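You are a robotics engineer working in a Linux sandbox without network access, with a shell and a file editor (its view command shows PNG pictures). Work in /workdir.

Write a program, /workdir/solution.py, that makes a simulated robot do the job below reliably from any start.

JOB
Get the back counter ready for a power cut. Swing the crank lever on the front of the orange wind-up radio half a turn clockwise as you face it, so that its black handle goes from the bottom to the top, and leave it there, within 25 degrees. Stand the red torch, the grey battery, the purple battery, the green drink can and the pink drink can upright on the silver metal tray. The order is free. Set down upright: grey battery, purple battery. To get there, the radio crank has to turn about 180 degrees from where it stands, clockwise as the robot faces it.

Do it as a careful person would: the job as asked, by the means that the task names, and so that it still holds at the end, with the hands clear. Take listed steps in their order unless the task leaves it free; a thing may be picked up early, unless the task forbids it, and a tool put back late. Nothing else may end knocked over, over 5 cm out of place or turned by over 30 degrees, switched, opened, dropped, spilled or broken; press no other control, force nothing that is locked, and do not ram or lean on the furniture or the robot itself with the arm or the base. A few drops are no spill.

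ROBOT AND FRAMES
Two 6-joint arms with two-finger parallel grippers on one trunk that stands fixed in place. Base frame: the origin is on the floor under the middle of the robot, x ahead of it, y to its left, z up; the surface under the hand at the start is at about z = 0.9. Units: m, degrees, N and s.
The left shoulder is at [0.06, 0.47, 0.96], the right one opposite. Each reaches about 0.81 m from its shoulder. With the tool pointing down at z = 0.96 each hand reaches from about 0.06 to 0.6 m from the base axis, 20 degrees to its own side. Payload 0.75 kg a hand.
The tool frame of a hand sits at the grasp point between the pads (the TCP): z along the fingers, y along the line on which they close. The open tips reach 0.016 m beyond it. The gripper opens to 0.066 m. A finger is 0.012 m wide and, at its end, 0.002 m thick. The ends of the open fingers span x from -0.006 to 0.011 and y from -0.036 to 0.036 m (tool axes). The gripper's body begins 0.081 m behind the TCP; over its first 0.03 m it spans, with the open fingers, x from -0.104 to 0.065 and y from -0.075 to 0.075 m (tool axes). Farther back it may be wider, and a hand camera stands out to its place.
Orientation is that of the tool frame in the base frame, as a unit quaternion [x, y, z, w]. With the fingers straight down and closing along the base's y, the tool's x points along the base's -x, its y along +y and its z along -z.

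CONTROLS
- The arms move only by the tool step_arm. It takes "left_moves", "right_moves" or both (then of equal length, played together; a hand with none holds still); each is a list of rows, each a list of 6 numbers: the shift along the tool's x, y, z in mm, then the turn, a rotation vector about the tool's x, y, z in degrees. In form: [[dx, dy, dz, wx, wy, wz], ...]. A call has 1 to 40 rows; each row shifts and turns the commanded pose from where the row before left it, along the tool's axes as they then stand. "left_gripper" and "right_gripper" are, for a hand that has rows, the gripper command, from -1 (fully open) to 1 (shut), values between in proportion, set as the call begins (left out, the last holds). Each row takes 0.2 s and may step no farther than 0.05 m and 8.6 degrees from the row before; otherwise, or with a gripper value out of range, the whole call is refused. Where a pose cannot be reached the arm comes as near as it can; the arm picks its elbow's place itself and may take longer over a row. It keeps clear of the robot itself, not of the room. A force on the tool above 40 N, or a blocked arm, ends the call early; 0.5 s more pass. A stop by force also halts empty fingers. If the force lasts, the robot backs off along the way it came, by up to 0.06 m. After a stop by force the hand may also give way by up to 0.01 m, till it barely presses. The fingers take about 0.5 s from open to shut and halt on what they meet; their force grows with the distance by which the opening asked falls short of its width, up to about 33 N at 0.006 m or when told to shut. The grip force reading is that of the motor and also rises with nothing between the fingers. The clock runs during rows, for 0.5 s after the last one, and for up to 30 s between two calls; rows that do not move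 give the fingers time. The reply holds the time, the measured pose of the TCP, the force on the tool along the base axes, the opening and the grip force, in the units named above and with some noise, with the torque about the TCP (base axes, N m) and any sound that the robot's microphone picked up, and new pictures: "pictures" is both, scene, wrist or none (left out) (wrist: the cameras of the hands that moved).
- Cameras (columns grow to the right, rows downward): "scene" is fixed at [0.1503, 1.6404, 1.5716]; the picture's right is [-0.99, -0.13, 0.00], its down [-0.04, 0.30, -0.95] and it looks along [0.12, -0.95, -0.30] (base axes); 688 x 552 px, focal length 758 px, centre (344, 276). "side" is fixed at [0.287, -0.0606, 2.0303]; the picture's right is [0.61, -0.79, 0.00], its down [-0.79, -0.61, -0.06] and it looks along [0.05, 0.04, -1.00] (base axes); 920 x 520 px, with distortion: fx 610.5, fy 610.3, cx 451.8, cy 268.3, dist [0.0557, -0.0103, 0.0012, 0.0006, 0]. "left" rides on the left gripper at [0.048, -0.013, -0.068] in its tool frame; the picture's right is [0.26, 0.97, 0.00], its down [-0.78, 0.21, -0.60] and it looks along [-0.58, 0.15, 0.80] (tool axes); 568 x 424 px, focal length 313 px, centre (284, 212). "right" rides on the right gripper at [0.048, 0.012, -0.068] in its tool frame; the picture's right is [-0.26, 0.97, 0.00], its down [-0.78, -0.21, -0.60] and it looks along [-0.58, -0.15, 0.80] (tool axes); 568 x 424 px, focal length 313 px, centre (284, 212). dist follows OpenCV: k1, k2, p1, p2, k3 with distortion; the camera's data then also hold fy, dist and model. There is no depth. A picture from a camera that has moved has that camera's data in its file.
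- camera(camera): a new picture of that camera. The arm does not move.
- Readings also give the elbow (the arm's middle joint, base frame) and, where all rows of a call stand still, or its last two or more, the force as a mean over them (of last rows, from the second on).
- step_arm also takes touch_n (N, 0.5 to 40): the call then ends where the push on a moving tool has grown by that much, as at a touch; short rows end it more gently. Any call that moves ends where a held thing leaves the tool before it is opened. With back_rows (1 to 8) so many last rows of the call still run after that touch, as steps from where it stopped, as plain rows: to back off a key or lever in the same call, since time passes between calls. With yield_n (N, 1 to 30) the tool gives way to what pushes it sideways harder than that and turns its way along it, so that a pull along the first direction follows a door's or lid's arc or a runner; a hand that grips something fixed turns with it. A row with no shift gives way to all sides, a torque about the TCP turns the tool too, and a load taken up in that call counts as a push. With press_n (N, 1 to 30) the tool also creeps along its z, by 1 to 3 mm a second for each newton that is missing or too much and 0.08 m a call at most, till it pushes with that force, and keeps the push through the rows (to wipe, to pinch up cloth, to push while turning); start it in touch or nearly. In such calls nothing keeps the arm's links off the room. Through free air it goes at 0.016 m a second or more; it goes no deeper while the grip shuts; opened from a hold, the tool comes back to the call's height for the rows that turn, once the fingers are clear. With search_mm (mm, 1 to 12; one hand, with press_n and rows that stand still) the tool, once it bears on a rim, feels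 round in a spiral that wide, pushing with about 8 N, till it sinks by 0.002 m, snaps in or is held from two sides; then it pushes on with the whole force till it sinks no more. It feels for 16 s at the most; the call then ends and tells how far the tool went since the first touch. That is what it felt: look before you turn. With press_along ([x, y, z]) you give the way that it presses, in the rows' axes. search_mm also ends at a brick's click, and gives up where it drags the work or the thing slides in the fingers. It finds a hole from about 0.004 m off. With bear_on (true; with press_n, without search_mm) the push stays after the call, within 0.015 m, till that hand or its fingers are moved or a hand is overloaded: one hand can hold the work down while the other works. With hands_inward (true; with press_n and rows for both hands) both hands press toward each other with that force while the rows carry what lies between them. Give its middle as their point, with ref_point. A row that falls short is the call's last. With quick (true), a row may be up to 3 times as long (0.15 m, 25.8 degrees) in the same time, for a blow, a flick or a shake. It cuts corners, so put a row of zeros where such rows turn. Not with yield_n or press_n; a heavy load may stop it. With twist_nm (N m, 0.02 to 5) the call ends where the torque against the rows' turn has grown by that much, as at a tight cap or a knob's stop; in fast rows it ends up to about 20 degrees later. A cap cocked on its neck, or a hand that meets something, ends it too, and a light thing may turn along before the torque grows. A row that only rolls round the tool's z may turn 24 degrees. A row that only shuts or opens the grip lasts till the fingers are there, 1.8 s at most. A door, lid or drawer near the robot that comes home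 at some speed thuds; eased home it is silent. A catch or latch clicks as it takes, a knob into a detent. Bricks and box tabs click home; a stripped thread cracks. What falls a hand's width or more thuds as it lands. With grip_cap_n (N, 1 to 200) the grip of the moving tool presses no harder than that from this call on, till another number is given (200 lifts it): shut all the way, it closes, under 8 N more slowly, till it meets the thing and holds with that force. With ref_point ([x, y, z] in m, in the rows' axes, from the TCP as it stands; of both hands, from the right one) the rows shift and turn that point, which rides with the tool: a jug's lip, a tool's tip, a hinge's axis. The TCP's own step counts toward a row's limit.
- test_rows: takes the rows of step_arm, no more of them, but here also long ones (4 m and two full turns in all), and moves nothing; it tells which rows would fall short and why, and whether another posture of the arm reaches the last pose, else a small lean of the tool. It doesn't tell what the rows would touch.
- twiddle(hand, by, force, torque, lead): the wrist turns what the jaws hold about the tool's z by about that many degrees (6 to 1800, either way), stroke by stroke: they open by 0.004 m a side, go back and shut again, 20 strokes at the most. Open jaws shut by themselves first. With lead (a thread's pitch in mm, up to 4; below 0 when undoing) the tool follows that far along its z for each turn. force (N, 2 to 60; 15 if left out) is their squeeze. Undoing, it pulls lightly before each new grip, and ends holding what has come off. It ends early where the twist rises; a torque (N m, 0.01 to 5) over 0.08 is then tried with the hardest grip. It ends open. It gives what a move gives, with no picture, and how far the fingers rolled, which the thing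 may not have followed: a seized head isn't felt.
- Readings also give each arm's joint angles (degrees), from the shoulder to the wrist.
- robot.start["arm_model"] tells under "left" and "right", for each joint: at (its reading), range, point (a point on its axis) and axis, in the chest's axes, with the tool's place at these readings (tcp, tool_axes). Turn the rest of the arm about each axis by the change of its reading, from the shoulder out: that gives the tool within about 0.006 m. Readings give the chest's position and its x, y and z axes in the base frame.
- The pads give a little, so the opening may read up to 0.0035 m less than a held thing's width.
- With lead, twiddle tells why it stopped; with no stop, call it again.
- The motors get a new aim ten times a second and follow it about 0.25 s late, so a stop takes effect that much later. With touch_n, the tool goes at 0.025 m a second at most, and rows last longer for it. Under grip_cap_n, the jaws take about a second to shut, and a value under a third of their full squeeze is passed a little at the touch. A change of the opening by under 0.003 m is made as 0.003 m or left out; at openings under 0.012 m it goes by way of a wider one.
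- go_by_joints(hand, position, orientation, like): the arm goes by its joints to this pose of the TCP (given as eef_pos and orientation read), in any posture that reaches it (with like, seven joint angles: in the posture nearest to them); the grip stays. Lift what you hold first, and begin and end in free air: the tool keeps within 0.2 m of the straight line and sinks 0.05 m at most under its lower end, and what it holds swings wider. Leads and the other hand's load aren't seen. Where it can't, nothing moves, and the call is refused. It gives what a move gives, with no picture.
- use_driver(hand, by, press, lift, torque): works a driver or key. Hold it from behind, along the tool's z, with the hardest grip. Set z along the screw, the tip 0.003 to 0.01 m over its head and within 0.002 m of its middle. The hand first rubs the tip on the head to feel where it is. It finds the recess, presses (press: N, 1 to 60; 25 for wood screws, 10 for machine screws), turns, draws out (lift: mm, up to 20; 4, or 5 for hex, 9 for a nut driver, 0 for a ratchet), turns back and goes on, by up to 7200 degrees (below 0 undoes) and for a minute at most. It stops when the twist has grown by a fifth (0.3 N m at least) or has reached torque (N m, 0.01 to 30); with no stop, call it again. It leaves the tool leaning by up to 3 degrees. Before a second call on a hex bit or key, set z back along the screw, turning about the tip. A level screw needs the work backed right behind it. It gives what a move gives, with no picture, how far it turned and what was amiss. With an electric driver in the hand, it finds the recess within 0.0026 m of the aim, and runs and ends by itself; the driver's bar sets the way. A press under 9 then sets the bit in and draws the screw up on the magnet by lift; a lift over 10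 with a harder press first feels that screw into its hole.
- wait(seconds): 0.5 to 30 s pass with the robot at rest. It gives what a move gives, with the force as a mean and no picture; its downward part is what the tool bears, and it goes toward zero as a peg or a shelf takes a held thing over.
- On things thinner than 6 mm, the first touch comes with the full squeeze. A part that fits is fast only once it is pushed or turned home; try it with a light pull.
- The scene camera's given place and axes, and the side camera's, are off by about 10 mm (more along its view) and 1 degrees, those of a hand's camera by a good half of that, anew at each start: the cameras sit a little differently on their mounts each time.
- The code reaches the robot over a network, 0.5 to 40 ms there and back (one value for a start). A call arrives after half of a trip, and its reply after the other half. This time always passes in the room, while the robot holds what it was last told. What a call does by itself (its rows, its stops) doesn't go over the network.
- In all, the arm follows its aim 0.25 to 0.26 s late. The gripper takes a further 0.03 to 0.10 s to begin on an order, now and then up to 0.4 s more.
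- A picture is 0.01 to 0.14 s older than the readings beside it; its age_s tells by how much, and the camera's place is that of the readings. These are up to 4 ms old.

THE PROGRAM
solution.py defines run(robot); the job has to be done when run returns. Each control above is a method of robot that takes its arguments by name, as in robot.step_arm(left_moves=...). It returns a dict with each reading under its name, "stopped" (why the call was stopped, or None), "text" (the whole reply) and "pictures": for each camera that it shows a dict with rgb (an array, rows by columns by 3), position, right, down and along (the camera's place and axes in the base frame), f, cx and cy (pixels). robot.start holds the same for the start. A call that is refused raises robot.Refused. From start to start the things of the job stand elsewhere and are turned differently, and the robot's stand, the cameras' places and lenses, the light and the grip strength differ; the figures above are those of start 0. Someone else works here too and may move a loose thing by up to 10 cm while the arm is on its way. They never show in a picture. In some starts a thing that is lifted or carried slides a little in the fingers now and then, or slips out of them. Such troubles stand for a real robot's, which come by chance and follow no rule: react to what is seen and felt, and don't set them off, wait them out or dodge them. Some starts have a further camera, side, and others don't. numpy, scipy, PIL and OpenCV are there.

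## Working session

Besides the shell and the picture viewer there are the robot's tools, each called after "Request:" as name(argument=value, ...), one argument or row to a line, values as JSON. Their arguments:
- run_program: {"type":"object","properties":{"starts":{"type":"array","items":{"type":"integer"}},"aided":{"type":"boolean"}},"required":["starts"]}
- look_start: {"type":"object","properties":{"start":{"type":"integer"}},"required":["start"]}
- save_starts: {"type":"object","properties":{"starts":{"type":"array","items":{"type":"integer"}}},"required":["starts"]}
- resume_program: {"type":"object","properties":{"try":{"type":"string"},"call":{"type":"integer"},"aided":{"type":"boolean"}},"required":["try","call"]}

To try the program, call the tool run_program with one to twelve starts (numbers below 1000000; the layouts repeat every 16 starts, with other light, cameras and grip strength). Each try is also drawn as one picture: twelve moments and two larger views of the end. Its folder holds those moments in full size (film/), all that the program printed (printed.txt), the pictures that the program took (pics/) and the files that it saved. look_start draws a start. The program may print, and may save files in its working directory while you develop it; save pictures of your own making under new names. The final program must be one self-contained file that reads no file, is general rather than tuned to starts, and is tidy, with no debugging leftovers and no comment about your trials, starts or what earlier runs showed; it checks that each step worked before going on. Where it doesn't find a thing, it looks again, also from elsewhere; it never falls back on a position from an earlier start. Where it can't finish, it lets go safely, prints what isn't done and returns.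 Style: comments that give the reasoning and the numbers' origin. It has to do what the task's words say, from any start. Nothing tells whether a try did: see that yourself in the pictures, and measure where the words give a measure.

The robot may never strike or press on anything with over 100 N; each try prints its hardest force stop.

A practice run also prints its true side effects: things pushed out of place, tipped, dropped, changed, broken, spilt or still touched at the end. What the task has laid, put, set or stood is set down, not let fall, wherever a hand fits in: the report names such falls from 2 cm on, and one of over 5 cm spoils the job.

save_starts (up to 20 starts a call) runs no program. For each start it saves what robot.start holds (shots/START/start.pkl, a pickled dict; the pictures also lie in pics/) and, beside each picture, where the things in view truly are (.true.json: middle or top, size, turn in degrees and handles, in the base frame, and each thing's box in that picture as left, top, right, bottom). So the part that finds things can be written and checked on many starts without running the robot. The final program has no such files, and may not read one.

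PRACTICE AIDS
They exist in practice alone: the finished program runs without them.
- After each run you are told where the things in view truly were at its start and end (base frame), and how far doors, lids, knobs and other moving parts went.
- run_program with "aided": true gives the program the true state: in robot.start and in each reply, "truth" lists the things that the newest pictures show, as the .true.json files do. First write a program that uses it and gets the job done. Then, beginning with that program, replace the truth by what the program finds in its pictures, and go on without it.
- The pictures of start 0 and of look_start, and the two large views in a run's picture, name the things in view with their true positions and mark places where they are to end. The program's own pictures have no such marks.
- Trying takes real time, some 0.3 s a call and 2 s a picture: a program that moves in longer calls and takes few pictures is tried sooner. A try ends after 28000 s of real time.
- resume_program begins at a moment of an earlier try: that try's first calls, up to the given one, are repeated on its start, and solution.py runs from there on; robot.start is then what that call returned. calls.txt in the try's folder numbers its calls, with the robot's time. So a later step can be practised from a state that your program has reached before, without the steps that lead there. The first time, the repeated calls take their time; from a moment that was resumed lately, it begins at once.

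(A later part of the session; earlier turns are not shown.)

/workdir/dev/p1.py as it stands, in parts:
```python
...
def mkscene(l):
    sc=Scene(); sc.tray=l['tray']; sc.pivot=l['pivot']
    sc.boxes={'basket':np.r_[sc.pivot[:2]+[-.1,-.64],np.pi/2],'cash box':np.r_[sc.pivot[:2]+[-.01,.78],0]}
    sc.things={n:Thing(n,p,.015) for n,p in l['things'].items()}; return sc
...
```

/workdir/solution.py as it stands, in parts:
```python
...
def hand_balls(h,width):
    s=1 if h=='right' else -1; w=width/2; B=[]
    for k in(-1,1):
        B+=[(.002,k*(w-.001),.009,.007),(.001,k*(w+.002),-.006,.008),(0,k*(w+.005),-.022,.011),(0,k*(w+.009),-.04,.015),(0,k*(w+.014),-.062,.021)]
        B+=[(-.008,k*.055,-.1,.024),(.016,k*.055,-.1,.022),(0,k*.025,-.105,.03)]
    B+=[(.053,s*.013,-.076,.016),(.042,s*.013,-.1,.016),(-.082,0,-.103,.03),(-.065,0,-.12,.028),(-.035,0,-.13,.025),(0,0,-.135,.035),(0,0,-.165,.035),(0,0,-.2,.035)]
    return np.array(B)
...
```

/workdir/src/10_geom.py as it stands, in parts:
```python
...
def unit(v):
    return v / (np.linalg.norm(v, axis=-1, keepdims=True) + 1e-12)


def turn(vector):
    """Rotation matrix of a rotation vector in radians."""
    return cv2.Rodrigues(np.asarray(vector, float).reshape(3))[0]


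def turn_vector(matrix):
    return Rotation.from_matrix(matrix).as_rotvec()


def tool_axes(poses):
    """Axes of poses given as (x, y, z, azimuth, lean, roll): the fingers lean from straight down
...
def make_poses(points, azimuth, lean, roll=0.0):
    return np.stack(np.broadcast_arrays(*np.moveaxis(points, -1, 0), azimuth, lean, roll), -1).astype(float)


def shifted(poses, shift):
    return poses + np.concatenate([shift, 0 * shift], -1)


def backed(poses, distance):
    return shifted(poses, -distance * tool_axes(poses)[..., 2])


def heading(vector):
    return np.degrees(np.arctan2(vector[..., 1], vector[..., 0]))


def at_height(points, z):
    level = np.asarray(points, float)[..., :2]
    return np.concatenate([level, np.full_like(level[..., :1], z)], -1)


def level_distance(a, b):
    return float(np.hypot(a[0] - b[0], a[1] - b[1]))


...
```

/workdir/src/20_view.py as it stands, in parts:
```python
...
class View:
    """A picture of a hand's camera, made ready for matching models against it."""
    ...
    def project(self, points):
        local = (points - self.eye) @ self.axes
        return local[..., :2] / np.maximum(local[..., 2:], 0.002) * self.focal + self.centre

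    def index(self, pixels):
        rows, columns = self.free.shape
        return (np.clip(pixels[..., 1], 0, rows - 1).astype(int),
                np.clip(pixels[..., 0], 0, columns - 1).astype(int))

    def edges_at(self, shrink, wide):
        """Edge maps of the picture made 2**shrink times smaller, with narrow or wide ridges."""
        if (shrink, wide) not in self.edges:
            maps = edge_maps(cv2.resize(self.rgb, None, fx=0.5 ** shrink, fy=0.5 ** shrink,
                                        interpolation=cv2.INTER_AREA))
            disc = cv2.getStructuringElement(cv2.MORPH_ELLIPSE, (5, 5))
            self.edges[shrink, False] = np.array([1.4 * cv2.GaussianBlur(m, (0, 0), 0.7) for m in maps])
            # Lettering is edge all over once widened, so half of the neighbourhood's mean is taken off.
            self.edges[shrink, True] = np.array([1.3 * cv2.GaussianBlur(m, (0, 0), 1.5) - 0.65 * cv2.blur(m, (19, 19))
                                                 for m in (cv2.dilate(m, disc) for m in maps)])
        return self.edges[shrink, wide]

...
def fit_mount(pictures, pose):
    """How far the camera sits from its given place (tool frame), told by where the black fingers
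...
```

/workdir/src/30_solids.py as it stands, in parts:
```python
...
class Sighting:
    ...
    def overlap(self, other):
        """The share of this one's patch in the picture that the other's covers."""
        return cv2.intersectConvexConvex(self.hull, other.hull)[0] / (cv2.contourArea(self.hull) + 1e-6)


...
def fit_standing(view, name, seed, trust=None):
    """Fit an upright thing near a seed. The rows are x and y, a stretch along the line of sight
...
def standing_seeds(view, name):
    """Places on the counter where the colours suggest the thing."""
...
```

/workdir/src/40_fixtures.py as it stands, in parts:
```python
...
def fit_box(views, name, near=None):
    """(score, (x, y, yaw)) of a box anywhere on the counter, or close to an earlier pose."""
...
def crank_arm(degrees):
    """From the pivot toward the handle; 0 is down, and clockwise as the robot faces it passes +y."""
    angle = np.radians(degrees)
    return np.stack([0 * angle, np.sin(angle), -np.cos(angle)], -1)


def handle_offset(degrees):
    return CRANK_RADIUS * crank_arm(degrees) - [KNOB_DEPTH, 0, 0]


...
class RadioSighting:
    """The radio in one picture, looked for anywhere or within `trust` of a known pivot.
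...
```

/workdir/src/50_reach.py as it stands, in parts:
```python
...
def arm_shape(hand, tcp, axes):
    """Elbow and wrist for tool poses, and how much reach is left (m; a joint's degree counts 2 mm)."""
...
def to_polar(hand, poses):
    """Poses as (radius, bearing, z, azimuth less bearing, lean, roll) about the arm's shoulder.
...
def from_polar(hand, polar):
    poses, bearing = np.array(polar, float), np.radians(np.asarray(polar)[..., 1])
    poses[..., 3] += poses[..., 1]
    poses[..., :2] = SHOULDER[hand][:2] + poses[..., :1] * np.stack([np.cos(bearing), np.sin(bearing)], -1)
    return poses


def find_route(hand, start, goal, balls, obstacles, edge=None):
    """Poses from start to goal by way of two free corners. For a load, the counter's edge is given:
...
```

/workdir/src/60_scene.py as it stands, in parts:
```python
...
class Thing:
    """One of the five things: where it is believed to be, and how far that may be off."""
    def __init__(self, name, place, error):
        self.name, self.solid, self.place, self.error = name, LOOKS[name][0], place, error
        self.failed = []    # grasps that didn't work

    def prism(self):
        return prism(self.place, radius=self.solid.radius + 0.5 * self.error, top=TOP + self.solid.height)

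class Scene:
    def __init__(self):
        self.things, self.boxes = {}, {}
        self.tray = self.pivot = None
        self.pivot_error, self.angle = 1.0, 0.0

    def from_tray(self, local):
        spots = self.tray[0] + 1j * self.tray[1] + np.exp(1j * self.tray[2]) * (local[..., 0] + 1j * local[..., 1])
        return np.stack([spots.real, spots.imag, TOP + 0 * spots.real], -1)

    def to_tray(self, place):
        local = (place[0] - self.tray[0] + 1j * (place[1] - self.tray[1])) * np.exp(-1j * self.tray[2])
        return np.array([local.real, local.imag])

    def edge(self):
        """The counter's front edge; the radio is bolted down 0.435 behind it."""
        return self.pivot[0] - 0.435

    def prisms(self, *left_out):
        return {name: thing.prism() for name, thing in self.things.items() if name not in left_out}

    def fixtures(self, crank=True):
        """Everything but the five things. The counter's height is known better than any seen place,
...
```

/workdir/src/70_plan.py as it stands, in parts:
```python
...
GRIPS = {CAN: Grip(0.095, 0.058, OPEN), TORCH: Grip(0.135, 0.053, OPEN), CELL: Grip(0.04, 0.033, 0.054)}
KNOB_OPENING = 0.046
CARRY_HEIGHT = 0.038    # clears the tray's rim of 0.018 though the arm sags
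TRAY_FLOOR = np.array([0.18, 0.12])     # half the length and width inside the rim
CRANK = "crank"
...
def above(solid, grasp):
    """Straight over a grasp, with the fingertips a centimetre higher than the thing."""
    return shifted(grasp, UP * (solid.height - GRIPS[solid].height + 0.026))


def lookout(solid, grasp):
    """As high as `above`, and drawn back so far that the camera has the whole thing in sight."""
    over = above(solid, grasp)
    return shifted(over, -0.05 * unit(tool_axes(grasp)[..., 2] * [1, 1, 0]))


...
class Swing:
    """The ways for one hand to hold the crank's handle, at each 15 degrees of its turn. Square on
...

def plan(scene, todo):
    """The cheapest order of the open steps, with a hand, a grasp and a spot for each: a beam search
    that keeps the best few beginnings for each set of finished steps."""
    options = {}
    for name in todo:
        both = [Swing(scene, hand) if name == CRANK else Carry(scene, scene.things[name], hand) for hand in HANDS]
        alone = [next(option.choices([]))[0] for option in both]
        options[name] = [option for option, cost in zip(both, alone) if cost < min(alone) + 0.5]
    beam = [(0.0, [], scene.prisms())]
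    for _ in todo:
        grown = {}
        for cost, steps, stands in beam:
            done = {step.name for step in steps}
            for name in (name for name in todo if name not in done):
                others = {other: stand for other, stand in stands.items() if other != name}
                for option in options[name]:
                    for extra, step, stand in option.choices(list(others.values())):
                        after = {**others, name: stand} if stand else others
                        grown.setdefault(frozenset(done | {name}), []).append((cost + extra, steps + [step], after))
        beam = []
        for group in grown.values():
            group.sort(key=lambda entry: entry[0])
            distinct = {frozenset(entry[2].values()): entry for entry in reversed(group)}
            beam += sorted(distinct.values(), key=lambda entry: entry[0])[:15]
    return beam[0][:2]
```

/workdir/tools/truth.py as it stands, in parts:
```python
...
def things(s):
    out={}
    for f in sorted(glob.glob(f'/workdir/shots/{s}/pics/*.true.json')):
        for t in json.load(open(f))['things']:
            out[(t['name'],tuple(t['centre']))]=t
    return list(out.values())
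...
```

```bash
cd /workdir; python - <<'E'
s=open('src/60_scene.py').read()
s=s.replace('''        self.failed = []    # grasps that didn't work
''','''        self.failed = []    # grasps that didn't work
        self.lost = False
''')
s=s.replace('''class Scene:
    def __init__(self):''','''class Scene:
    """What is known of the counter, kept up to date from every picture."""

    def __init__(self):''')
s=s.replace("self.pivot_error, self.angle = 1.0, 0.0","self.pivot_error, self.angle = 0.03, 0.0")
s+='''
    def on_tray(self, name):
        thing = self.things.get(name)
        return bool(thing and not thing.lost and (abs(self.to_tray(thing.place)) < TRAY_FLOOR - thing.solid.radius + 0.008).all())

    def plausible(self, sighting):
        """Clear enough, not a part of the radio, and no farther off than someone may have moved it."""
        x, y, _ = sighting.place - self.pivot
        thing = self.things.get(sighting.name)
        return (sighting.score > 0.62 and sighting.seen > 0.6 and sighting.range < 0.7
                and not (x > -0.03 and abs(y - 0.035) < 0.15 + x)
                and (thing is None or thing.lost or level_distance(sighting.place, thing.place) < 0.15))

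    def sightings(self, view):
        """The best reading of one picture: no thing twice, and no two things in one patch of it."""
        rated = []
        for name in LOOKS:
            seeds, thing = standing_seeds(view, name), self.things.get(name)
            if thing and view.shows(thing.place + UP * thing.solid.height / 2):
                rated.append((0.1, fit_standing(view, name, thing.place, thing.error + 0.005)))
            rated += [(0.0, fit_standing(view, name, seed)) for seed in seeds]
        kept = []
        for _, sighting in sorted(rated, key=lambda entry: -entry[0] - entry[1].score):
            if self.plausible(sighting) and not any(
                    other.name == sighting.name or sighting.overlap(other) > 0.55
                    or level_distance(other.place, sighting.place) < 0.03 for other in kept):
                kept.append(sighting)
        return kept

    def see_things(self, views):
        """Take in what some pictures show of the five things. Gives the nearest sighting of each."""
        found, nearest = [sighting for view in views for sighting in self.sightings(view)], {}
        for name in LOOKS:
            own = [sighting for sighting in found if sighting.name == name]
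            groups = [[b for b in own if level_distance(a.place, b.place) < a.error + b.error] for a in own]
            group = max(groups, key=lambda group: sum(sighting.score - 0.5 for sighting in group), default=None)
            if not group:
                continue
            place = np.average([s.place for s in group], 0, [s.error ** -2 for s in group])
            place, error = at_height(place, TOP), min(sighting.error for sighting in group)
            thing = self.things.get(name)
            if thing and not thing.lost and level_distance(place, thing.place) < 1.2 * (error + thing.error):
                thing.place = np.average([place, thing.place], 0, [error ** -2, thing.error ** -2])
                thing.error = min(error, thing.error)
            elif max(sighting.score for sighting in group) > 0.72:      # a new place needs more proof
                thing = self.things.setdefault(name, Thing(name, place, error))
                thing.place, thing.error, thing.lost = place, error, False
            else:
                continue
            nearest[name] = min(group, key=lambda sighting: sighting.error)
        return nearest

    def see_radio(self, view):
        """Take in the radio if the picture shows it clearly."""
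        sighting = RadioSighting(view, self.pivot, self.pivot_error + 0.005)
        if sighting.score < 0.42:
            return None
        if sighting.error < self.pivot_error + 0.002:
            self.pivot, self.pivot_error = sighting.place, sighting.error
        self.angle = sighting.angle
        return sighting
'''
open('src/60_scene.py','w').write(s)
s=open('src/20_view.py').read()
s=s.replace('''    def edges_at(self, shrink, wide):''','''    def shows(self, point):
        return (abs(self.project(point) - self.centre) < self.centre).all()

    def edges_at(self, shrink, wide):''')
open('src/20_view.py','w').write(s)
E
cat > src/80_arm.py <<'E'

# ---------------------------------------------------------------- one arm

class Setback(Exception):
    """A step didn't work out; the job looks again and plans anew."""


class Arm:
    """One arm. Rows are relative to the commanded pose, so that is kept here beside the readings."""

    def __init__(self, robot, hand):
        self.robot, self.hand = robot, hand
        self.mount, self.opening = np.zeros(3), OPEN
        self.read(robot.start)
        self.command = self.tcp, self.axes
        self.pose = make_poses(self.tcp, heading(-self.axes[:, 0]), 0)

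    def read(self, reply):
        self.tcp = np.array(reply[self.hand + "_eef_pos"])
        self.axes = Rotation.from_quat(reply[self.hand + "_orientation"]).as_matrix()
        self.width, self.picture = reply[self.hand + "_width"], reply["pictures"].get(self.hand)

    def play(self, frames, rest=2, **options):
        """Command (point, axes) frames in turn, then stand still. Gives why it stopped, if it did."""
        rows = []
        for point, axes in frames:
            start, start_axes = self.command
            spin = turn_vector(start_axes.T @ axes)
            count = 1 + int(max(np.linalg.norm(point - start) / 0.045, np.degrees(np.linalg.norm(spin)) / 8))
            rows += [np.r_[1000 * (point - start) @ start_axes @ turn(spin * k / count), np.degrees(spin)] / count
                     for k in range(count)]
            self.command = point, axes
        rows = np.array(rows + [np.zeros(6)] * rest).tolist()
        for k in range(0, len(rows), 40):
            reply = self.robot.step_arm(**{self.hand + "_moves": rows[k:k + 40]}, **options)
            self.read(reply)
            if reply["stopped"]:    # the command then starts again from where the tool is
                self.command = self.tcp, self.axes
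                return reply["stopped"]
        return None

    def follow(self, poses, speed=0.15, **options):
        """Go through poses at about a speed in m/s, easing in and out."""
        poses = np.vstack([self.pose, poses])
        legs = np.diff(poses, axis=0)
        rows = np.maximum(np.linalg.norm(legs[:, :3], axis=1) / (0.2 * speed), abs(legs[:, 3:]).sum(1) / (40 * speed))
        marks = np.r_[0, np.cumsum(rows + 1e-6)]
        pace = np.sin(np.linspace(0.25, np.pi - 0.25, 1 + int(1.3 * marks[-1]))) ** 0.5
        poses = np.array([np.interp(marks[-1] * np.cumsum(pace) / pace.sum(), marks, column) for column in poses.T]).T
        stopped = self.play(zip(poses[:, :3], tool_axes(poses)), **options)
        self.pose = poses[-1]
        if stopped:
            self.pose = np.r_[self.tcp, poses[np.linalg.norm(poses[:, :3] - self.tcp, axis=1).argmin(), 3:]]
            raise Setback(stopped)

    def shift(self, shift, speed=0.06, **options):
        self.follow(shifted(self.pose, shift), speed, **options)

    def settle(self, point, tolerance):
        """The joints' friction leaves the tool some millimetres off its command, so the command is
        moved by what is missing, till that is within a tolerance: ahead, to the side and up."""
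        side = unit(self.axes[:, 1] * [1, 1, 0])
        frame = np.array([np.cross(side, UP), side, UP])
        for _ in range(7):
            missing = frame @ (point - self.tcp)
            if (abs(missing) <= tolerance).all():
                return
            self.shift(np.clip(0.8 * missing * (abs(missing) > 0.5 * np.array(tolerance)), -0.01, 0.01) @ frame, rest=1)

    def fingers(self, opening, rest=4, **options):
        self.opening = opening
        self.play([], rest, **{self.hand + "_gripper": 1 - 2 * opening / OPEN}, **options)

    def look(self):
        self.play([], 1, pictures="wrist")
        return self.view()

    def view(self):
        return View(self.picture, (self.tcp, self.axes), self.width, self.mount)

    def lean_on(self, pose, force):
        """The frame to command so that the tool, held at a pose, pushes with a force. The three big
        joints give way like springs, of about 260, 190 and 300 N m a radian."""
        point, axes = pose[:3], tool_axes(pose)
        elbow, wrist, _ = arm_shape(self.hand, point, axes)
        shoulder = SHOULDER[self.hand]
        side = np.cross(UP, unit((wrist - shoulder) * [1, 1, 0]))
        for joint, axis, stiffness in ((elbow, side, 300), (shoulder, side, 190), (shoulder, UP, 260)):
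            give = turn(axis * np.cross(pose[:3] - joint, force) @ axis / stiffness * np.ones(3) if False else
                        axis * (np.cross(pose[:3] - joint, force) @ axis) / stiffness)
            point, axes = joint + give @ (point - joint), give @ axes
        return point, axes

    def push(self):
        """The force of the tool, told by how far it trails its command."""
        pose = np.r_[self.tcp, self.pose[3:]]
        give = np.array([self.lean_on(pose, force)[0] - self.tcp for force in np.eye(3)]).T
        return np.linalg.solve(give + 0.0002 * np.eye(3), self.command[0] - self.tcp)
E
python - <<'E'
s=open('/workdir/src/80_arm.py').read()
i=s.index("            give = turn(axis * np.cross"); j=s.index("            point, axes = joint + give")
s=s[:i]+"            give = turn(axis * (np.cross(pose[:3] - joint, force) @ axis) / stiffness)\n"+s[j:]
open('/workdir/src/80_arm.py','w').write(s)
E
cat > src/90_job.py <<'E'

# ---------------------------------------------------------------- the job

GRIP_FORCE = 20         # holds a full can well and doesn't dent it
SURVEY_HEIGHT = 1.27    # as high as the wrist can still look down from


def perch(hand, bearing):
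    """High and drawn in, out of the other arm's way, with the camera toward a bearing."""
    return from_polar(hand, [0.2, bearing, SURVEY_HEIGHT, 0, 12, 0])


def viewpoint(hand, point, back, height, lean):
    span = point - SHOULDER[hand]
    return from_polar(hand, [np.clip(np.hypot(*span[:2]) - back, 0.19, 0.47), heading(span), height, 0, lean, 0])


class Job:
    def __init__(self, robot):
        self.arms = {hand: Arm(robot, hand) for hand in HANDS}
        self.scene = Scene()

    def travel(self, arm, goal):
        obstacles = [*self.scene.fixtures(), *self.scene.prisms().values()]
        arm.follow(find_route(arm.hand, arm.pose, goal, hand_balls(arm.hand, arm.width), obstacles))

    def park(self, arm):
        goal = perch(arm.hand, heading(at_height(self.scene.tray, TOP) - SHOULDER[arm.hand]))
        if np.linalg.norm(goal[:3] - arm.pose[:3]) > 0.03:
            self.travel(arm, goal)

    def choose(self, hand):
        """The arm that is to work, with the other one out of its way."""
        for arm in self.arms.values():
            if arm.hand != hand:
                self.park(arm)
        return self.arms[hand]

    def survey(self):
        """Look over the whole counter from high up, where nothing can be hit."""
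        scene, views = self.scene, []
        for arm in self.arms.values():
            shots = [(arm.picture, (arm.tcp, arm.axes))]
            for bearing in (50, 25, 0):
                goal = perch(arm.hand, INWARD[arm.hand] * bearing)
                if len(shots) == 1:
                    arm.shift(0.07 * UP, 0.15, rest=0)
                arm.follow(from_polar(arm.hand, np.linspace(to_polar(arm.hand, arm.pose), to_polar(arm.hand, goal), 9)),
                           pictures="wrist")
                shots.append((arm.picture, (arm.tcp, arm.axes)))
            quality, mount = fit_mount([picture for picture, _ in shots], shots[-1][1])
            if quality > 0.3:
                arm.mount = mount
            views += [View(picture, pose, OPEN, arm.mount) for picture, pose in shots]
        radio = max((RadioSighting(view) for view in views[0::4] + views[1::4]), key=lambda sighting: sighting.score)
        scene.pivot, scene.pivot_error, scene.angle = radio.place, radio.error, radio.angle
        scene.tray = fit_box(views, "tray")[1]
        for name in ("basket", "cash box"):
            score, pose = fit_box(views, name)
            if score > 0.2:
                scene.boxes[name] = pose
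        scene.see_things(views)
        self.view_tray()

    def view_tray(self):
        """Both hands look at the tray from close above; their errors partly cancel."""
        views = []
        for hand in HANDS:
            arm = self.choose(hand)
            self.travel(arm, viewpoint(hand, at_height(self.scene.tray, TOP), 0.12, 1.18, 8))
            views.append(arm.look())
        self.scene.tray = fit_box(views, "tray", self.scene.tray)[1]
        return self.scene.see_things(views)

    def open_steps(self):
        return [CRANK] * int(abs(self.scene.angle - 180) > 12) + [name for name in LOOKS if not self.scene.on_tray(name)]

    # ---- the crank

    def swing_crank(self, step):
        scene, arm = self.scene, self.choose(step.hand)
        arm.fingers(KNOB_OPENING)
        if scene.pivot_error > 0.013:
            self.travel(arm, viewpoint(arm.hand, scene.pivot, 0.2, 1.11, 35))
            if not scene.see_radio(arm.look()):
                raise Setback("the radio isn't in sight")
            scene.see_things([arm.view()])
            return
        swing, others = Swing(scene, arm.hand), list(scene.prisms().values())
        hold = swing.hold(scene.angle, others)
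        hold[:3] = scene.pivot + handle_offset(scene.angle)
        self.travel(arm, backed(hold, 0.07))
        sighting = scene.see_radio(arm.look())
        if not sighting:
            raise Setback("the crank isn't in sight")
        hold[:3] = sighting.handle
        hold = backed(hold, 0.002)
        arm.follow(backed(hold, 0.035), 0.06)
        arm.settle(backed(hold, 0.035)[:3], [0.003, 0.003, 0.003])
        arm.follow(backed(arm.pose, -0.035), 0.05)
        arm.settle(hold[:3], [0.003, 0.003, 0.002])
        arm.fingers(0, 7, grip_cap_n=GRIP_FORCE)
        try:
            if not 0.015 < arm.width < 0.032:
                raise Setback("the crank's handle isn't in the fingers")
            self.wind(arm, swing, others)
        finally:
            arm.pose = np.r_[arm.tcp, arm.pose[3:]]
            arm.play([(arm.tcp, tool_axes(arm.pose))])
            arm.fingers(KNOB_OPENING)
            arm.follow(backed(arm.pose, 0.07), 0.08)
        if not scene.see_radio(arm.look()):
            raise Setback("the crank isn't in sight")

    def wind(self, arm, swing, others):
        """Take the held handle round to the top. Each command lies on the circle a little ahead of
        the handle, and beyond it by as much as the arm gives way to the push that was last needed."""
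        scene = self.scene
        centre, way = arm.tcp - CRANK_RADIUS * crank_arm(scene.angle), np.sign(180 - scene.angle)
        push, stalls = 0.0, 0
        for _ in range(60):
            before = scene.angle
            aim = before + way * min(10, abs(180 - before) + 2)
            wanted = swing.hold(aim, others, arm.pose)
            arm.pose = np.r_[centre + CRANK_RADIUS * crank_arm(aim), arm.pose[3:] + np.clip(wanted - arm.pose, -3, 3)[3:]]
            stopped = arm.play([arm.lean_on(arm.pose, push * crank_arm(aim + 90 * way))], 2)
            _, y, z = arm.tcp - centre
            scene.angle = (np.degrees(np.arctan2(y, -z)) + 90) % 360 - 90
            if way * (180 - scene.angle) < 3:
                return
            if arm.width < 0.012:
                raise Setback("the crank's handle slipped out")
            stalls = stalls + 1 if way * (scene.angle - before) < 1 else 0
            if stalls > 8:
                raise Setback("the crank doesn't turn")
            push = 0.7 * push if stopped else np.clip(arm.push() @ crank_arm(scene.angle + 90 * way), 0, 35)

    # ---- the five things

    def stand_on_tray(self, step):
        scene, arm = self.scene, self.choose(step.hand)
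        thing = scene.things[step.name]
        solid, grip = thing.solid, GRIPS[thing.solid]
        if thing.error > 0.013:
            self.travel(arm, viewpoint(arm.hand, thing.place, 0.12, 1.12, 20))
            if step.name not in scene.see_things([arm.look()]):
                raise Setback(f"the {step.name} isn't where it was")
            return
        arm.fingers(grip.opening)
        self.travel(arm, lookout(solid, step.take))
        sighting = scene.see_things([arm.look()]).get(step.name)
        if not sighting:
            raise Setback(f"the {step.name} isn't where it was")
        if level_distance(sighting.place, step.take) > 0.02:
            return
        self.pick(arm, thing, sighting, step.take)
        self.carry(arm, thing, step.put)
        self.set_down(arm, thing)

    def pick(self, arm, thing, sighting, grasp):
        solid, grip = thing.solid, GRIPS[thing.solid]
        grasp = np.r_[sighting.foot + sighting.axis * grip.height, grasp[3:]]
        over = above(solid, grasp)
        arm.follow(over, 0.08)
        arm.settle(over[:3], [0.003, 0.0012, 0.01])
        self.check = fit_standing(arm.look(), thing.name, sighting.place, 0.004)
        arm.shift(grasp[:3] - over[:3], 0.05)
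        if arm.tcp[2] - grasp[2] > 0.014:
            arm.follow(over, 0.08)
            raise Setback(f"a finger came down on the {thing.name}")
        arm.settle(grasp[:3], [0.004, 0.003, 0.003])
        arm.fingers(0, 7, grip_cap_n=GRIP_FORCE)
        if abs(arm.width - grip.width + 0.001) > 0.006:
            arm.fingers(grip.opening)
            arm.follow(over, 0.08)
            raise Setback(f"the {thing.name} isn't in the fingers")
        self.grasp_height = arm.tcp[2]
        arm.shift(CARRY_HEIGHT * UP, 0.06)
        arm.shift((self.grasp_height + CARRY_HEIGHT - arm.tcp[2]) * UP, 0.06)

    def carry(self, arm, thing, put):
        scene, solid, grip = self.scene, thing.solid, GRIPS[thing.solid]
        heights = np.linspace(0.5 * solid.radius, solid.height - 0.5 * solid.radius, 5) - grip.height
        load = np.c_[heights[:, None] * arm.axes[2], np.full(5, solid.radius)]
        obstacles = [*scene.fixtures(), *scene.prisms(thing.name).values()]
        goal = np.r_[put[:2], arm.pose[2], put[3:]]
        arm.follow(find_route(arm.hand, arm.pose, goal, np.r_[hand_balls(arm.hand, arm.width), load], obstacles, scene.edge()), 0.09)
        arm.settle(goal[:3], [0.006, 0.006, 1.0])

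    def set_down(self, arm, thing):
        scene, solid, grip = self.scene, thing.solid, GRIPS[thing.solid]
        arm.shift(-0.014 * UP, 0.04)
        lag = arm.tcp[2] - arm.pose[2]
        while arm.tcp[2] - arm.pose[2] < lag + 0.007 and arm.tcp[2] > self.grasp_height - 0.025:
            arm.shift(-0.005 * UP, 0.03, rest=1)
        put = np.r_[arm.tcp, arm.pose[3:]]
        thing.place, thing.error = at_height(arm.tcp, TOP), 0.008
        arm.fingers(grip.opening)
        arm.shift(above(solid, put)[:3] - put[:3] + 0.01 * UP, 0.05)
        arm.follow(lookout(solid, put), 0.08)
        if thing.name not in scene.see_things([arm.look()]):
            raise Setback(f"the {thing.name} doesn't stand where it was put")

    def work(self):
        self.survey()
        first = None
        for _ in range(30):
            todo = self.open_steps()
            if not todo:
                break
            step = plan(self.scene, todo, first if first in todo else None)[1][0]
            first = step.name
            try:
                (self.swing_crank if step.name == CRANK else self.stand_on_tray)(step)
            except Setback as why:
                print("Setback:", why)
                break
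        self.view_tray()
        for arm in self.arms.values():
            self.park(arm)


def run(robot):
    Job(robot).work()
E
python - <<'E'
s=open('/workdir/src/70_plan.py').read()
s=s.replace("def plan(scene, todo):","def plan(scene, todo, first=None):")
s=s.replace("for name in (name for name in todo if name not in done):","for name in [first] if first and not done else [name for name in todo if name not in done]:")
open('/workdir/src/70_plan.py','w').write(s)
E
cat > dev/hook.py <<'E'

# ================= DEBUG HOOK
import pickle, time, traceback
np.set_printoptions(precision=3, suppress=True, linewidth=220)
_LOG=[]; _F=open('trace.txt','w'); _T={}
def dbg(*a): print('[%d]'%len(_LOG),*a,file=_F,flush=True)
def mm(v): return '('+' '.join('%.1f'%(1000*x) for x in np.ravel(v))+')'
class _Rob:
    def __init__(s,r): s.r=r; s.start=r.start; s.Refused=r.Refused; s.keep('start',{},r.start)
    def keep(s,name,kw,rep):
        _LOG.append((name,kw,rep)); _T['last']=rep
        if rep.get('truth'): _T['truth']=rep['truth']
        if rep.get('stopped'): dbg('STOPPED',rep['stopped'])
        return rep
    def __getattr__(s,name): return lambda **kw: s.keep(name,kw,getattr(s.r,name)(**kw))
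_TN={'red torch':'torch','grey battery':'torch battery','purple battery':'torch battery','green can':'drink can','pink can':'drink can'}
def _near(name,p):
    c=[t for t in _T.get('truth',[]) if t['name']==_TN.get(name,name)]
    return min(c,key=lambda t:level_distance(t['centre'],p)) if c else None
def _wrap(cls,name,after=None,before=None):
    f=getattr(cls,name)
    def g(s,*a,**k):
        if before: before(s,*a,**k)
        r=f(s,*a,**k)
        if after: after(s,r,*a,**k)
        return r
    setattr(cls,name,g)
def _play(s,r,*a,**k):
    L=_T['last']; import inspect
    who=[f.function for f in inspect.stack(0)[2:9] if f.function not in('g','follow')][:2]
    dbg('  ',s.hand[0],'/'.join(who[::-1]),'t%.0f'%L['time'],'p',mm(s.tcp),'lag',mm(s.tcp-s.command[0]),'o',s.pose[3:].round(),'r%.1f'%np.degrees(np.linalg.norm(turn_vector(s.axes@s.command[1].T))),'F',L[s.hand+'_ft_force'],'w%.1f g%.0f'%(1000*s.width,L[s.hand+'_finger_force']),*(['ang %.0f'%_T['job'].scene.angle,'push',s.push().round()] if 'wind' in who else []))
_wrap(Arm,'play',_play)
def _st(s,r,views):
    for n,g in r.items():
        t=_near(n,g.place)
        dbg('see',n,'%.2f seen %.2f rng %.2f'%(g.score,g.seen,g.range),'at',mm(s.things[n].place[:2]),*(['err',mm((g.place-t['centre'])[:2]),'tilt',t['tilt']] if t else []),'axis',np.degrees(g.axis[:2]).round(1))
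_wrap(Scene,'see_things',_st)
def _sr(s,r,view):
    t=_near('radio crank',s.pivot)
    dbg('radio',r and ('%.2f %.0f'%(r.score,r.angle),mm(r.place)),*([t['now'],mm(r.handle-t['handles'][0])] if t and r else []))
_wrap(Scene,'see_radio',_sr)
def _vt(s,r):
    t=_near('baking tray',s.scene.tray); T=s.scene.tray
    dbg('tray',T,*([mm(T[:2]-t['centre'][:2]),'%.1f'%((np.degrees(T[2])-t['yaw']+90)%180-90)] if t else []),s.scene.boxes,s.scene.pivot)
_wrap(Job,'view_tray',_vt,lambda s:_vt(s,None))
_plan=plan
def plan(scene,todo,*a):
    c,st=r=_plan(scene,todo,*a); dbg('PLAN %.2f'%c,[x.name[:6]+x.hand[0] for x in st],st[0].take,st[0].put); return r
_run=run
def run(robot):
    _wrap(Job,'__init__',lambda s,r,*a:_T.__setitem__('job',s))
    try: _run(_Rob(robot))
    except Exception: dbg(traceback.format_exc()); raise
    finally:
        pickle.dump(_LOG,open('log.pkl','wb')); print('calls',len(_LOG),'time',_T['last']['time'],'cpu %.0f'%time.process_time())
E
cat >> dev/hook.py <<'E'
def _pk(s,r,arm,thing,sighting,grasp):
    c=s.check; h=GRIPS[thing.solid].height; side=tool_axes(grasp)[:,1]
    d=(c.foot+c.axis*h)-(sighting.foot+sighting.axis*h)
    dbg('hover check %.2f seen %.2f'%(c.score,c.seen),'side',mm(d@side),'ahead',mm(d@np.cross(side,UP)),'up',mm(d[2]))
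_wrap(Job,'pick',_pk)
E
cat > tools/build.sh <<'E'
#!/bin/bash
cd /workdir
if [ "$1" = final ]; then cat src/[0-9]*.py > solution.py; else cat src/[0-9]*.py dev/hook.py > solution.py; fi
python -m py_compile solution.py && wc -l solution.py
E
chmod +x tools/build.sh; tools/build.sh
```

```text
1321 solution.py
```

Request:
run_program(
  starts=[4],
  aided=true,
)

```text
start 4: the program ran to its end; ended at 305 s after 111 calls; force stops 0; side effects: none; picture: runs/008_start4/film.png
truly, at the start (base frame, m): radio crank middle [0.657, 0.14, 0.961], turned to 0.0 degrees (shut 0.0, open 360.0); torch battery middle [0.341, -0.252, 0.93], turned -22.0 degrees; baking tray middle [0.479, 0.142, 0.909], turned 102.0 degrees; torch middle [0.402, -0.143, 0.975], turned 105.0 degrees; torch battery middle [0.511, -0.242, 0.93], turned -160.0 degrees; drink can middle [0.344, 0.523, 0.967], turned -59.0 degrees; drink can middle [0.433, 0.468, 0.967], turned -3.0 degrees; wind-up radio power switch middle [0.67, 0.25, 1.035], turned to 0.0 degrees (shut 0.0, open 90.0); pod key middle [0.599, 0.43, 0.904], turned -72.0 degrees; post tray middle [0.585, -0.5, 0.932], turned -90.0 degrees; pod key middle [0.6, 0.486, 0.904], turned -78.0 degrees; pod key middle [0.6, 0.543, 0.904], turned -84.0 degrees
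truly, at the end (base frame, m): radio crank middle [0.657, 0.14, 0.961], turned to 0.0 degrees (shut 0.0, open 360.0); torch battery middle [0.341, -0.252, 0.93], turned -22.0 degrees; baking tray middle [0.479, 0.142, 0.909], turned 102.0 degrees; torch middle [0.402, -0.143, 0.975], turned 105.0 degrees; torch battery middle [0.511, -0.242, 0.93], turned -160.0 degrees; drink can middle [0.344, 0.523, 0.967], turned -59.0 degrees; drink can middle [0.433, 0.468, 0.967], turned -3.0 degrees
truly, parts that move: radio crank turns from 0 (shut) to 360 (open) degrees: 0 at the start, 0 to 0 on the way, 0 at the end; wind-up radio power switch turns from 0 (shut) to 90 (open) degrees: 0 at the start, 0 to 0 on the way, 0 at the end
calls 112 time 305.0 cpu 141
```

```bash
cd /workdir; wc -l src/*; cut -c1-200 runs/008_start4/trace.txt | head -90
```

```text
   82 src/10_geom.py
  142 src/20_view.py
  203 src/30_solids.py
  150 src/40_fixtures.py
  115 src/50_reach.py
  118 src/60_scene.py
  130 src/70_plan.py
   97 src/80_arm.py
  224 src/90_job.py
 1261 total
[2]    l survey/shift t1 p (318.5 271.0 1186.1) lag (-1.6 1.1 1.1) o [0. 0. 0.] r0.5 F [-10.8, 7.1, -12.8] w65.9 g0
[3]    l work/survey t5 p (190.0 314.1 1266.9) lag (1.4 -2.7 -3.1) o [0. 0. 0.] r0.6 F [1.7, -1.1, -9.1] w65.9 g0
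[4]    l work/survey t7 p (243.2 386.3 1269.3) lag (1.9 0.8 -0.7) o [-50.  12.   0.] r0.4 F [3.4, -3.1, 4.3] w65.9 g0
[5]    l work/survey t10 p (262.1 472.1 1268.6) lag (2.1 2.1 -1.4) o [-25.  12.   0.] r0.5 F [7.9, -1.1, 13.3] w65.9 g0
[6]    r survey/shift t11 p (298.7 -470.1 1227.2) lag (-1.3 0.5 -0.2) o [-0.  0.  0.] r0.2 F [-10.3, -1.3, -16.1] w65.9 g0
[7]    r work/survey t15 p (190.1 -312.2 1264.9) lag (1.5 4.6 -5.1) o [-0.  0.  0.] r1.7 F [0.8, 0.0, -8.2] w65.9 g0
[8]    r work/survey t17 p (243.9 -383.2 1266.4) lag (2.6 2.3 -3.6) o [50. 12.  0.] r1.1 F [1.8, 2.9, -1.4] w65.9 g0
[9]    r work/survey t19 p (263.1 -470.1 1266.6) lag (3.1 -0.1 -3.4) o [25. 12.  0.] r0.8 F [0.2, 2.8, -7.6] w65.9 g0
[9] see red torch 1.12 seen 1.00 rng 0.68 at (387.9 -180.9) err (-14.1 -37.9) tilt 0 axis [0.5 0. ]
[9] see grey battery 0.94 seen 1.00 rng 0.45 at (332.5 -244.6) err (-6.5 10.4) tilt 0 axis [-2.5 -0.5]
[9] see purple battery 1.16 seen 1.00 rng 0.55 at (522.0 -228.1) err (16.1 14.8) tilt 0 axis [-0.9 -0.1]
[9] see green can 1.00 seen 1.00 rng 0.39 at (339.5 511.2) err (-5.8 -9.5) tilt 0 axis [-3.6 -0. ]
[9] see pink can 1.07 seen 1.00 rng 0.43 at (433.8 457.5) err (-2.0 -7.1) tilt 0 axis [-2.2  1.5]
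[9] tray [0.47  0.12  1.721] (-8.8 -21.7) -3.4 {'basket': array([ 0.609, -0.496,  0.013]), 'cash box': array([0.694, 0.916, 3.136])} [0.714 0.142 0.985]
[10]    r park/travel t43 p (172.3 -306.6 1269.2) lag (-1.8 -0.8 -0.8) o [ 0. 12.  0.] r0.6 F [-3.0, -7.3, -17.7] w65.9 g0
[11]    l view_tray/travel t51 p (378.6 200.9 1181.4) lag (-0.3 2.8 1.4) o [ 0. 12.  0.] r0.2 F [-13.7, 12.6, -17.2] w65.9 g0
[12]    l view_tray/look t52 p (378.6 200.9 1181.4) lag (-0.3 2.8 1.4) o [-40.   8.   0.] r0.2 F [-12.6, 12.0, -15.5] w65.9 g0
[13]    l park/travel t56 p (209.1 342.9 1270.2) lag (-3.1 2.7 0.2) o [-40.   8.   0.] r0.8 F [-4.7, 2.6, -15.6] w65.9 g0
[14]    r view_tray/travel t61 p (327.9 -84.8 1177.5) lag (-0.3 -0.8 -2.5) o [55. 12.  0.] r0.7 F [-8.2, -14.5, -11.8] w65.9 g0
[15]    r view_tray/look t62 p (327.9 -84.8 1177.5) lag (-0.3 -0.8 -2.5) o [55.  8.  0.] r0.7 F [-7.7, -13.9, -11.3] w65.9 g0
[15] see red torch 1.07 seen 0.96 rng 0.28 at (404.0 -136.7) err (2.0 6.3) tilt 0 axis [-1.3 -1.1]
[15] see purple battery 1.26 seen 0.60 rng 0.41 at (521.2 -232.4) err (9.8 7.0) tilt 0 axis [-1.1 -0.9]
[15] tray [0.487 0.147 1.652] (8.4 5.1) -7.3 {'basket': array([ 0.609, -0.496,  0.013]), 'cash box': array([0.694, 0.916, 3.136])} [0.714 0.142 0.985]
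[15] PLAN 0.98 ['crankl', 'green l', 'pink cl', 'grey br', 'red tor', 'purpler'] [ 0.648  0.142  0.935  5.    50.     0.   ] None
[16]    r park/travel t72 p (169.3 -309.4 1265.1) lag (-4.6 -3.8 -4.9) o [55.  8.  0.] r1.2 F [-2.2, -5.0, -17.9] w65.9 g0
[17]    l swing_crank/fingers t73 p (208.9 342.8 1270.6) lag (-3.3 2.6 0.6) o [-40.  12.   0.] r0.9 F [-4.0, 5.7, -14.3] w46.0 g0
[18]    l swing_crank/travel t80 p (477.5 261.4 1110.7) lag (-2.7 2.0 0.7) o [-40.  12.   0.] r0.1 F [-11.5, 4.3, -5.3] w46.0 g0
[19]    l swing_crank/look t80 p (477.5 261.4 1110.7) lag (-2.7 2.0 0.7) o [-27.  35.   0.] r0.1 F [-10.6, 4.4, -5.9] w46.0 g0
[19] radio ('0.62 2', '(694.9 135.7 985.0)') 0.0 (0.9 -5.1 6.9)
[19] PLAN 1.11 ['crankl', 'green l', 'pink cl', 'grey br', 'red tor', 'purpler'] [ 0.629  0.136  0.935  5.    55.     0.   ] None
[20]    l swing_crank/fingers t85 p (477.5 261.4 1110.7) lag (-2.7 2.0 0.7) o [-27.  35.   0.] r0.1 F [-11.4, 4.4, -5.7] w46.0 g0
[21]    l swing_crank/travel t86 p (475.2 255.0 1111.1) lag (-0.7 3.9 1.1) o [-27.  35.   0.] r0.4 F [-11.6, 6.4, -7.3] w46.0 g0
[22]    l swing_crank/look t87 p (475.2 255.0 1111.1) lag (-0.7 3.9 1.1) o [-28.  35.   0.] r0.4 F [-11.8, 6.6, -8.6] w46.0 g0
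[22] radio ('0.62 1', '(694.3 139.9 985.0)') 0.0 (-0.0 -4.8 6.7)
[22] PLAN 1.11 ['crankl', 'green l', 'pink cl', 'grey br', 'red tor', 'purpler'] [ 0.628  0.14   0.935  5.    55.     0.   ] None
[23]    l swing_crank/fingers t92 p (475.2 255.0 1111.1) lag (-0.7 3.9 1.1) o [-28.  35.   0.] r0.4 F [-11.6, 5.7, -7.5] w46.0 g0
[24]    l swing_crank/travel t93 p (475.6 255.4 1111.1) lag (-1.3 2.4 1.1) o [-28.  35.   0.] r0.2 F [-9.8, 6.4, -7.5] w46.0 g0
[25]    l swing_crank/look t94 p (475.6 255.4 1111.1) lag (-1.3 2.4 1.1) o [-27.  35.   0.] r0.2 F [-11.1, 5.2, -7.2] w46.0 g0
[25] radio ('0.62 3', '(692.5 135.1 985.0)') 0.0 (0.7 -4.9 6.3)
[25] PLAN 1.14 ['crankl', 'green l', 'pink cl', 'grey br', 'red tor', 'purpler'] [ 0.626  0.135  0.935  5.    55.     0.   ] None
[26]    l swing_crank/fingers t99 p (475.6 255.4 1111.1) lag (-1.3 2.4 1.1) o [-27.  35.   0.] r0.2 F [-10.3, 5.1, -7.0] w46.0 g0
[27]    l swing_crank/travel t100 p (474.1 252.7 1110.8) lag (-1.3 2.6 0.8) o [-27.  35.   0.] r0.2 F [-11.3, 6.0, -5.1] w46.0 g0
[28]    l swing_crank/look t101 p (474.1 252.7 1110.8) lag (-1.3 2.6 0.8) o [-28.  35.   0.] r0.2 F [-10.7, 6.0, -6.1] w46.0 g0
[28] radio ('0.62 2', '(692.8 135.0 985.0)') 0.0 (0.2 -4.7 6.5)
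[28] PLAN 1.14 ['crankl', 'green l', 'pink cl', 'grey br', 'red tor', 'purpler'] [ 0.627  0.135  0.935  5.    55.     0.   ] None
[29]    l swing_crank/fingers t106 p (474.1 252.7 1110.8) lag (-1.3 2.6 0.8) o [-28.  35.   0.] r0.2 F [-10.5, 5.4, -5.1] w46.0 g0
[30]    l swing_crank/travel t107 p (474.1 252.7 1110.8) lag (-1.3 2.6 0.8) o [-28.  35.   0.] r0.2 F [-10.6, 5.4, -5.4] w46.0 g0
[31]    l swing_crank/look t108 p (474.1 252.7 1110.8) lag (-1.3 2.6 0.8) o [-28.  35.   0.] r0.2 F [-9.9, 5.3, -5.6] w46.0 g0
[31] radio ('0.62 3', '(691.6 133.5 985.0)') 0.0 (0.8 -5.3 6.4)
[31] PLAN 1.15 ['crankl', 'green l', 'pink cl', 'grey br', 'red tor', 'purpler'] [ 0.626  0.133  0.935  5.    55.     0.   ] None
[32]    l swing_crank/fingers t113 p (474.1 252.7 1110.8) lag (-1.3 2.6 0.8) o [-28.  35.   0.] r0.2 F [-10.5, 6.1, -5.0] w46.0 g0
[33]    l swing_crank/travel t114 p (473.7 251.5 1111.5) lag (-1.1 2.5 1.5) o [-28.  35.   0.] r0.2 F [-11.4, 7.6, -7.3] w46.0 g0
[34]    l swing_crank/look t115 p (473.7 251.5 1111.5) lag (-1.1 2.5 1.5) o [-28.  35.   0.] r0.2 F [-11.4, 6.6, -8.0] w46.0 g0
[34] radio ('0.63 3', '(692.4 132.3 985.0)') 0.0 (1.4 -5.4 6.6)
[34] PLAN 1.15 ['crankl', 'green l', 'pink cl', 'grey br', 'red tor', 'purpler'] [ 0.626  0.132  0.935  5.    55.     0.   ] None
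[35]    l swing_crank/fingers t120 p (473.7 251.5 1111.5) lag (-1.1 2.5 1.5) o [-28.  35.   0.] r0.2 F [-11.8, 6.1, -6.7] w46.0 g0
[36]    l swing_crank/travel t121 p (473.4 251.0 1111.5) lag (-1.2 2.4 1.5) o [-28.  35.   0.] r0.2 F [-7.8, 4.8, -3.7] w46.0 g0
[37]    l swing_crank/look t122 p (473.4 251.0 1111.5) lag (-1.2 2.4 1.5) o [-28.  35.   0.] r0.2 F [-6.4, 4.1, -2.8] w46.0 g0
[37] radio ('0.63 3', '(693.3 134.1 985.0)') 0.0 (1.1 -5.1 6.6)
[37] PLAN 1.13 ['crankl', 'green l', 'pink cl', 'grey br', 'red tor', 'purpler'] [ 0.627  0.134  0.935  5.    55.     0.   ] None
[38]    l swing_crank/fingers t127 p (473.5 251.0 1111.5) lag (-1.1 2.4 1.5) o [-28.  35.   0.] r0.2 F [-6.5, 3.9, -4.0] w46.0 g0
[39]    l swing_crank/travel t128 p (473.5 251.0 1111.5) lag (-1.7 1.2 1.5) o [-28.  35.   0.] r0.2 F [-10.1, 5.2, -5.6] w46.0 g0
[40]    l swing_crank/look t129 p (473.5 251.0 1111.5) lag (-1.7 1.2 1.5) o [-28.  35.   0.] r0.2 F [-9.5, 4.9, -5.5] w46.0 g0
[40] radio ('0.63 2', '(692.0 131.6 985.0)') 0.0 (1.5 -5.6 6.3)
[40] PLAN 1.15 ['crankl', 'green l', 'pink cl', 'grey br', 'red tor', 'purpler'] [ 0.626  0.132  0.935  5.    55.     0.   ] None
[41]    l swing_crank/fingers t134 p (473.5 251.0 1111.5) lag (-1.7 1.2 1.5) o [-28.  35.   0.] r0.2 F [-9.7, 5.5, -5.3] w46.0 g0
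[42]    l swing_crank/travel t135 p (473.1 250.5 1111.5) lag (-1.3 2.3 1.5) o [-28.  35.   0.] r0.3 F [-6.8, 5.2, -4.2] w46.0 g0
[43]    l swing_crank/look t136 p (473.1 250.5 1111.5) lag (-1.3 2.3 1.5) o [-28.  35.   0.] r0.3 F [-6.5, 5.1, -3.1] w46.0 g0
[43] radio ('0.64 3', '(693.1 133.3 985.0)') 0.0 (1.5 -5.3 6.8)
[43] PLAN 1.14 ['crankl', 'green l', 'pink cl', 'grey br', 'red tor', 'purpler'] [ 0.627  0.133  0.935  5.    55.     0.   ] None
[44]    l swing_crank/fingers t141 p (473.1 250.5 1111.5) lag (-1.3 2.3 1.5) o [-28.  35.   0.] r0.3 F [-6.8, 4.3, -3.0] w46.0 g0
[45]    l swing_crank/travel t142 p (473.1 250.5 1111.5) lag (-1.9 1.2 1.5) o [-28.  35.   0.] r0.2 F [0.4, 0.3, 3.4] w46.0 g0
[46]    l swing_crank/look t143 p (473.1 250.5 1111.5) lag (-1.9 1.2 1.5) o [-28.  35.   0.] r0.2 F [-1.2, 0.4, 3.0] w46.0 g0
[46] radio ('0.64 3', '(692.6 133.0 985.0)') 0.0 (1.8 -5.2 6.6)
[46] PLAN 1.14 ['crankl', 'green l', 'pink cl', 'grey br', 'red tor', 'purpler'] [ 0.627  0.133  0.935  5.    55.     0.   ] None
[47]    l swing_crank/fingers t148 p (473.1 250.5 1111.5) lag (-1.9 1.2 1.5) o [-28.  35.   0.] r0.2 F [-0.1, 0.4, 2.7] w46.0 g0
[48]    l swing_crank/travel t150 p (473.1 250.5 1111.5) lag (-1.7 1.5 1.5) o [-28.  35.   0.] r0.2 F [-1.0, -0.2, 3.5] w46.0 g0
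[49]    l swing_crank/look t150 p (473.1 250.5 1111.5) lag (-1.7 1.5 1.5) o [-28.  35.   0.] r0.2 F [-0.7, -0.4, 4.1] w46.0 g0
[49] radio ('0.64 2', '(693.2 133.9 985.0)') 0.0 (1.7 -5.5 6.7)
[49] PLAN 1.14 ['crankl', 'green l', 'pink cl', 'grey br', 'red tor', 'purpler'] [ 0.627  0.134  0.935  5.    55.     0.   ] None
[50]    l swing_crank/fingers t156 p (473.1 250.5 1111.5) lag (-1.7 1.5 1.5) o [-28.  35.   0.] r0.2 F [0.3, 0.4, 2.9] w46.0 g0
[51]    l swing_crank/travel t157 p (473.1 250.5 1111.5) lag (-2.1 0.8 1.5) o [-28.  35.   0.] r0.2 F [-4.1, 1.1, -1.5] w46.0 g0
[52]    l swing_crank/look t158 p (473.1 250.5 1111.5) lag (-2.1 0.8 1.5) o [-28.  35.   0.] r0.2 F [-4.6, 1.6, -1.4] w46.0 g0
[52] radio ('0.65 2', '(693.9 134.1 985.0)') 0.0 (1.3 -5.3 6.6)
[52] PLAN 1.13 ['crankl', 'green l', 'pink cl', 'grey br', 'red tor', 'purpler'] [ 0.628  0.134  0.935  5.    55.     0.   ] None
[53]    l swing_crank/fingers t163 p (473.1 250.5 1111.5) lag (-2.1 0.8 1.5) o [-28.  35.   0.] r0.2 F [-4.2, 2.1, -0.9] w46.0 g0
[54]    l swing_crank/travel t164 p (473.1 250.5 1111.5) lag (-2.2 0.6 1.5) o [-28.  35.   0.] r0.2 F [-0.9, -0.8, 3.0] w46.0 g0
[55]    l swing_crank/look t165 p (473.1 250.5 1111.5) lag (-2.2 0.6 1.5) o [-28.  35.   0.] r0.2 F [-1.1, 0.1, 3.7] w46.0 g0
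[55] radio ('0.64 3', '(692.6 132.8 985.0)') 0.0 (1.7 -5.5 6.6)
[55] PLAN 1.14 ['crankl', 'green l', 'pink cl', 'grey br', 'red tor', 'purpler'] [ 0.627  0.133  0.935  5.    55.     0.   ] None
```

```bash
cd /workdir; python - <<'E'
s=open('src/90_job.py').read()
i=s.index("        if scene.pivot_error > 0.013:"); j=s.index("        swing, others = Swing(")
s=s[:i]+s[j:]
i=s.index("        if thing.error > 0.013:"); j=s.index("        arm.fingers(grip.opening)\n        self.travel(arm, lookout")
s=s[:i]+s[j:]
s=s.replace('''    # ---- the crank
''','''    def preview(self, step):
        """A look from a safe height at what a step is about, and at what stands round it."""
        scene, arm = self.scene, self.choose(step.hand)
        if step.name == CRANK:
            self.travel(arm, viewpoint(arm.hand, scene.pivot, 0.22, 1.12, 30))
        else:
            self.travel(arm, viewpoint(arm.hand, scene.things[step.name].place, 0.12, 1.12, 20))
        view = arm.look()
        seen = scene.see_things([view])
        if not (scene.see_radio(view) if step.name == CRANK else step.name in seen):
            raise Setback(f"the {step.name} isn't where it was")

    # ---- the crank
''')
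i=s.index("        first = None\n"); j=s.index("            except Setback as why:")
s=s[:i]+'''        for _ in range(12):
            todo = self.open_steps()
            if not todo:
                break
            try:
                step = plan(self.scene, todo)[1][0]
                self.preview(step)
                step = plan(self.scene, todo, step.name)[1][0]
                (self.swing_crank if step.name == CRANK else self.stand_on_tray)(step)
'''+s[j:]
open('src/90_job.py','w').write(s)
s=open('src/60_scene.py').read()
s=s.replace("level_distance(a.place, b.place) < a.error + b.error]","level_distance(a.place, b.place) < 1.5 * (a.error + b.error)]")
s=s.replace("sum(sighting.score - 0.5 for sighting in group)","sum((s.score - 0.5) / s.error for s in group)")
open('src/60_scene.py','w').write(s)
s=open('dev/hook.py').read()
s=s.replace("'o',s.pose[3:].round(),","")
s=s.replace("""'p',mm(s.tcp),""","""'(%.0f %.0f %.1f)'%tuple(1000*s.tcp),""").replace("""L[s.hand+'_ft_force'],""","""'%.0f,%.0f,%.0f'%tuple(L[s.hand+'_ft_force']),""")
open('dev/hook.py','w').write(s)
E
tools/build.sh
```

```text
1322 solution.py
```

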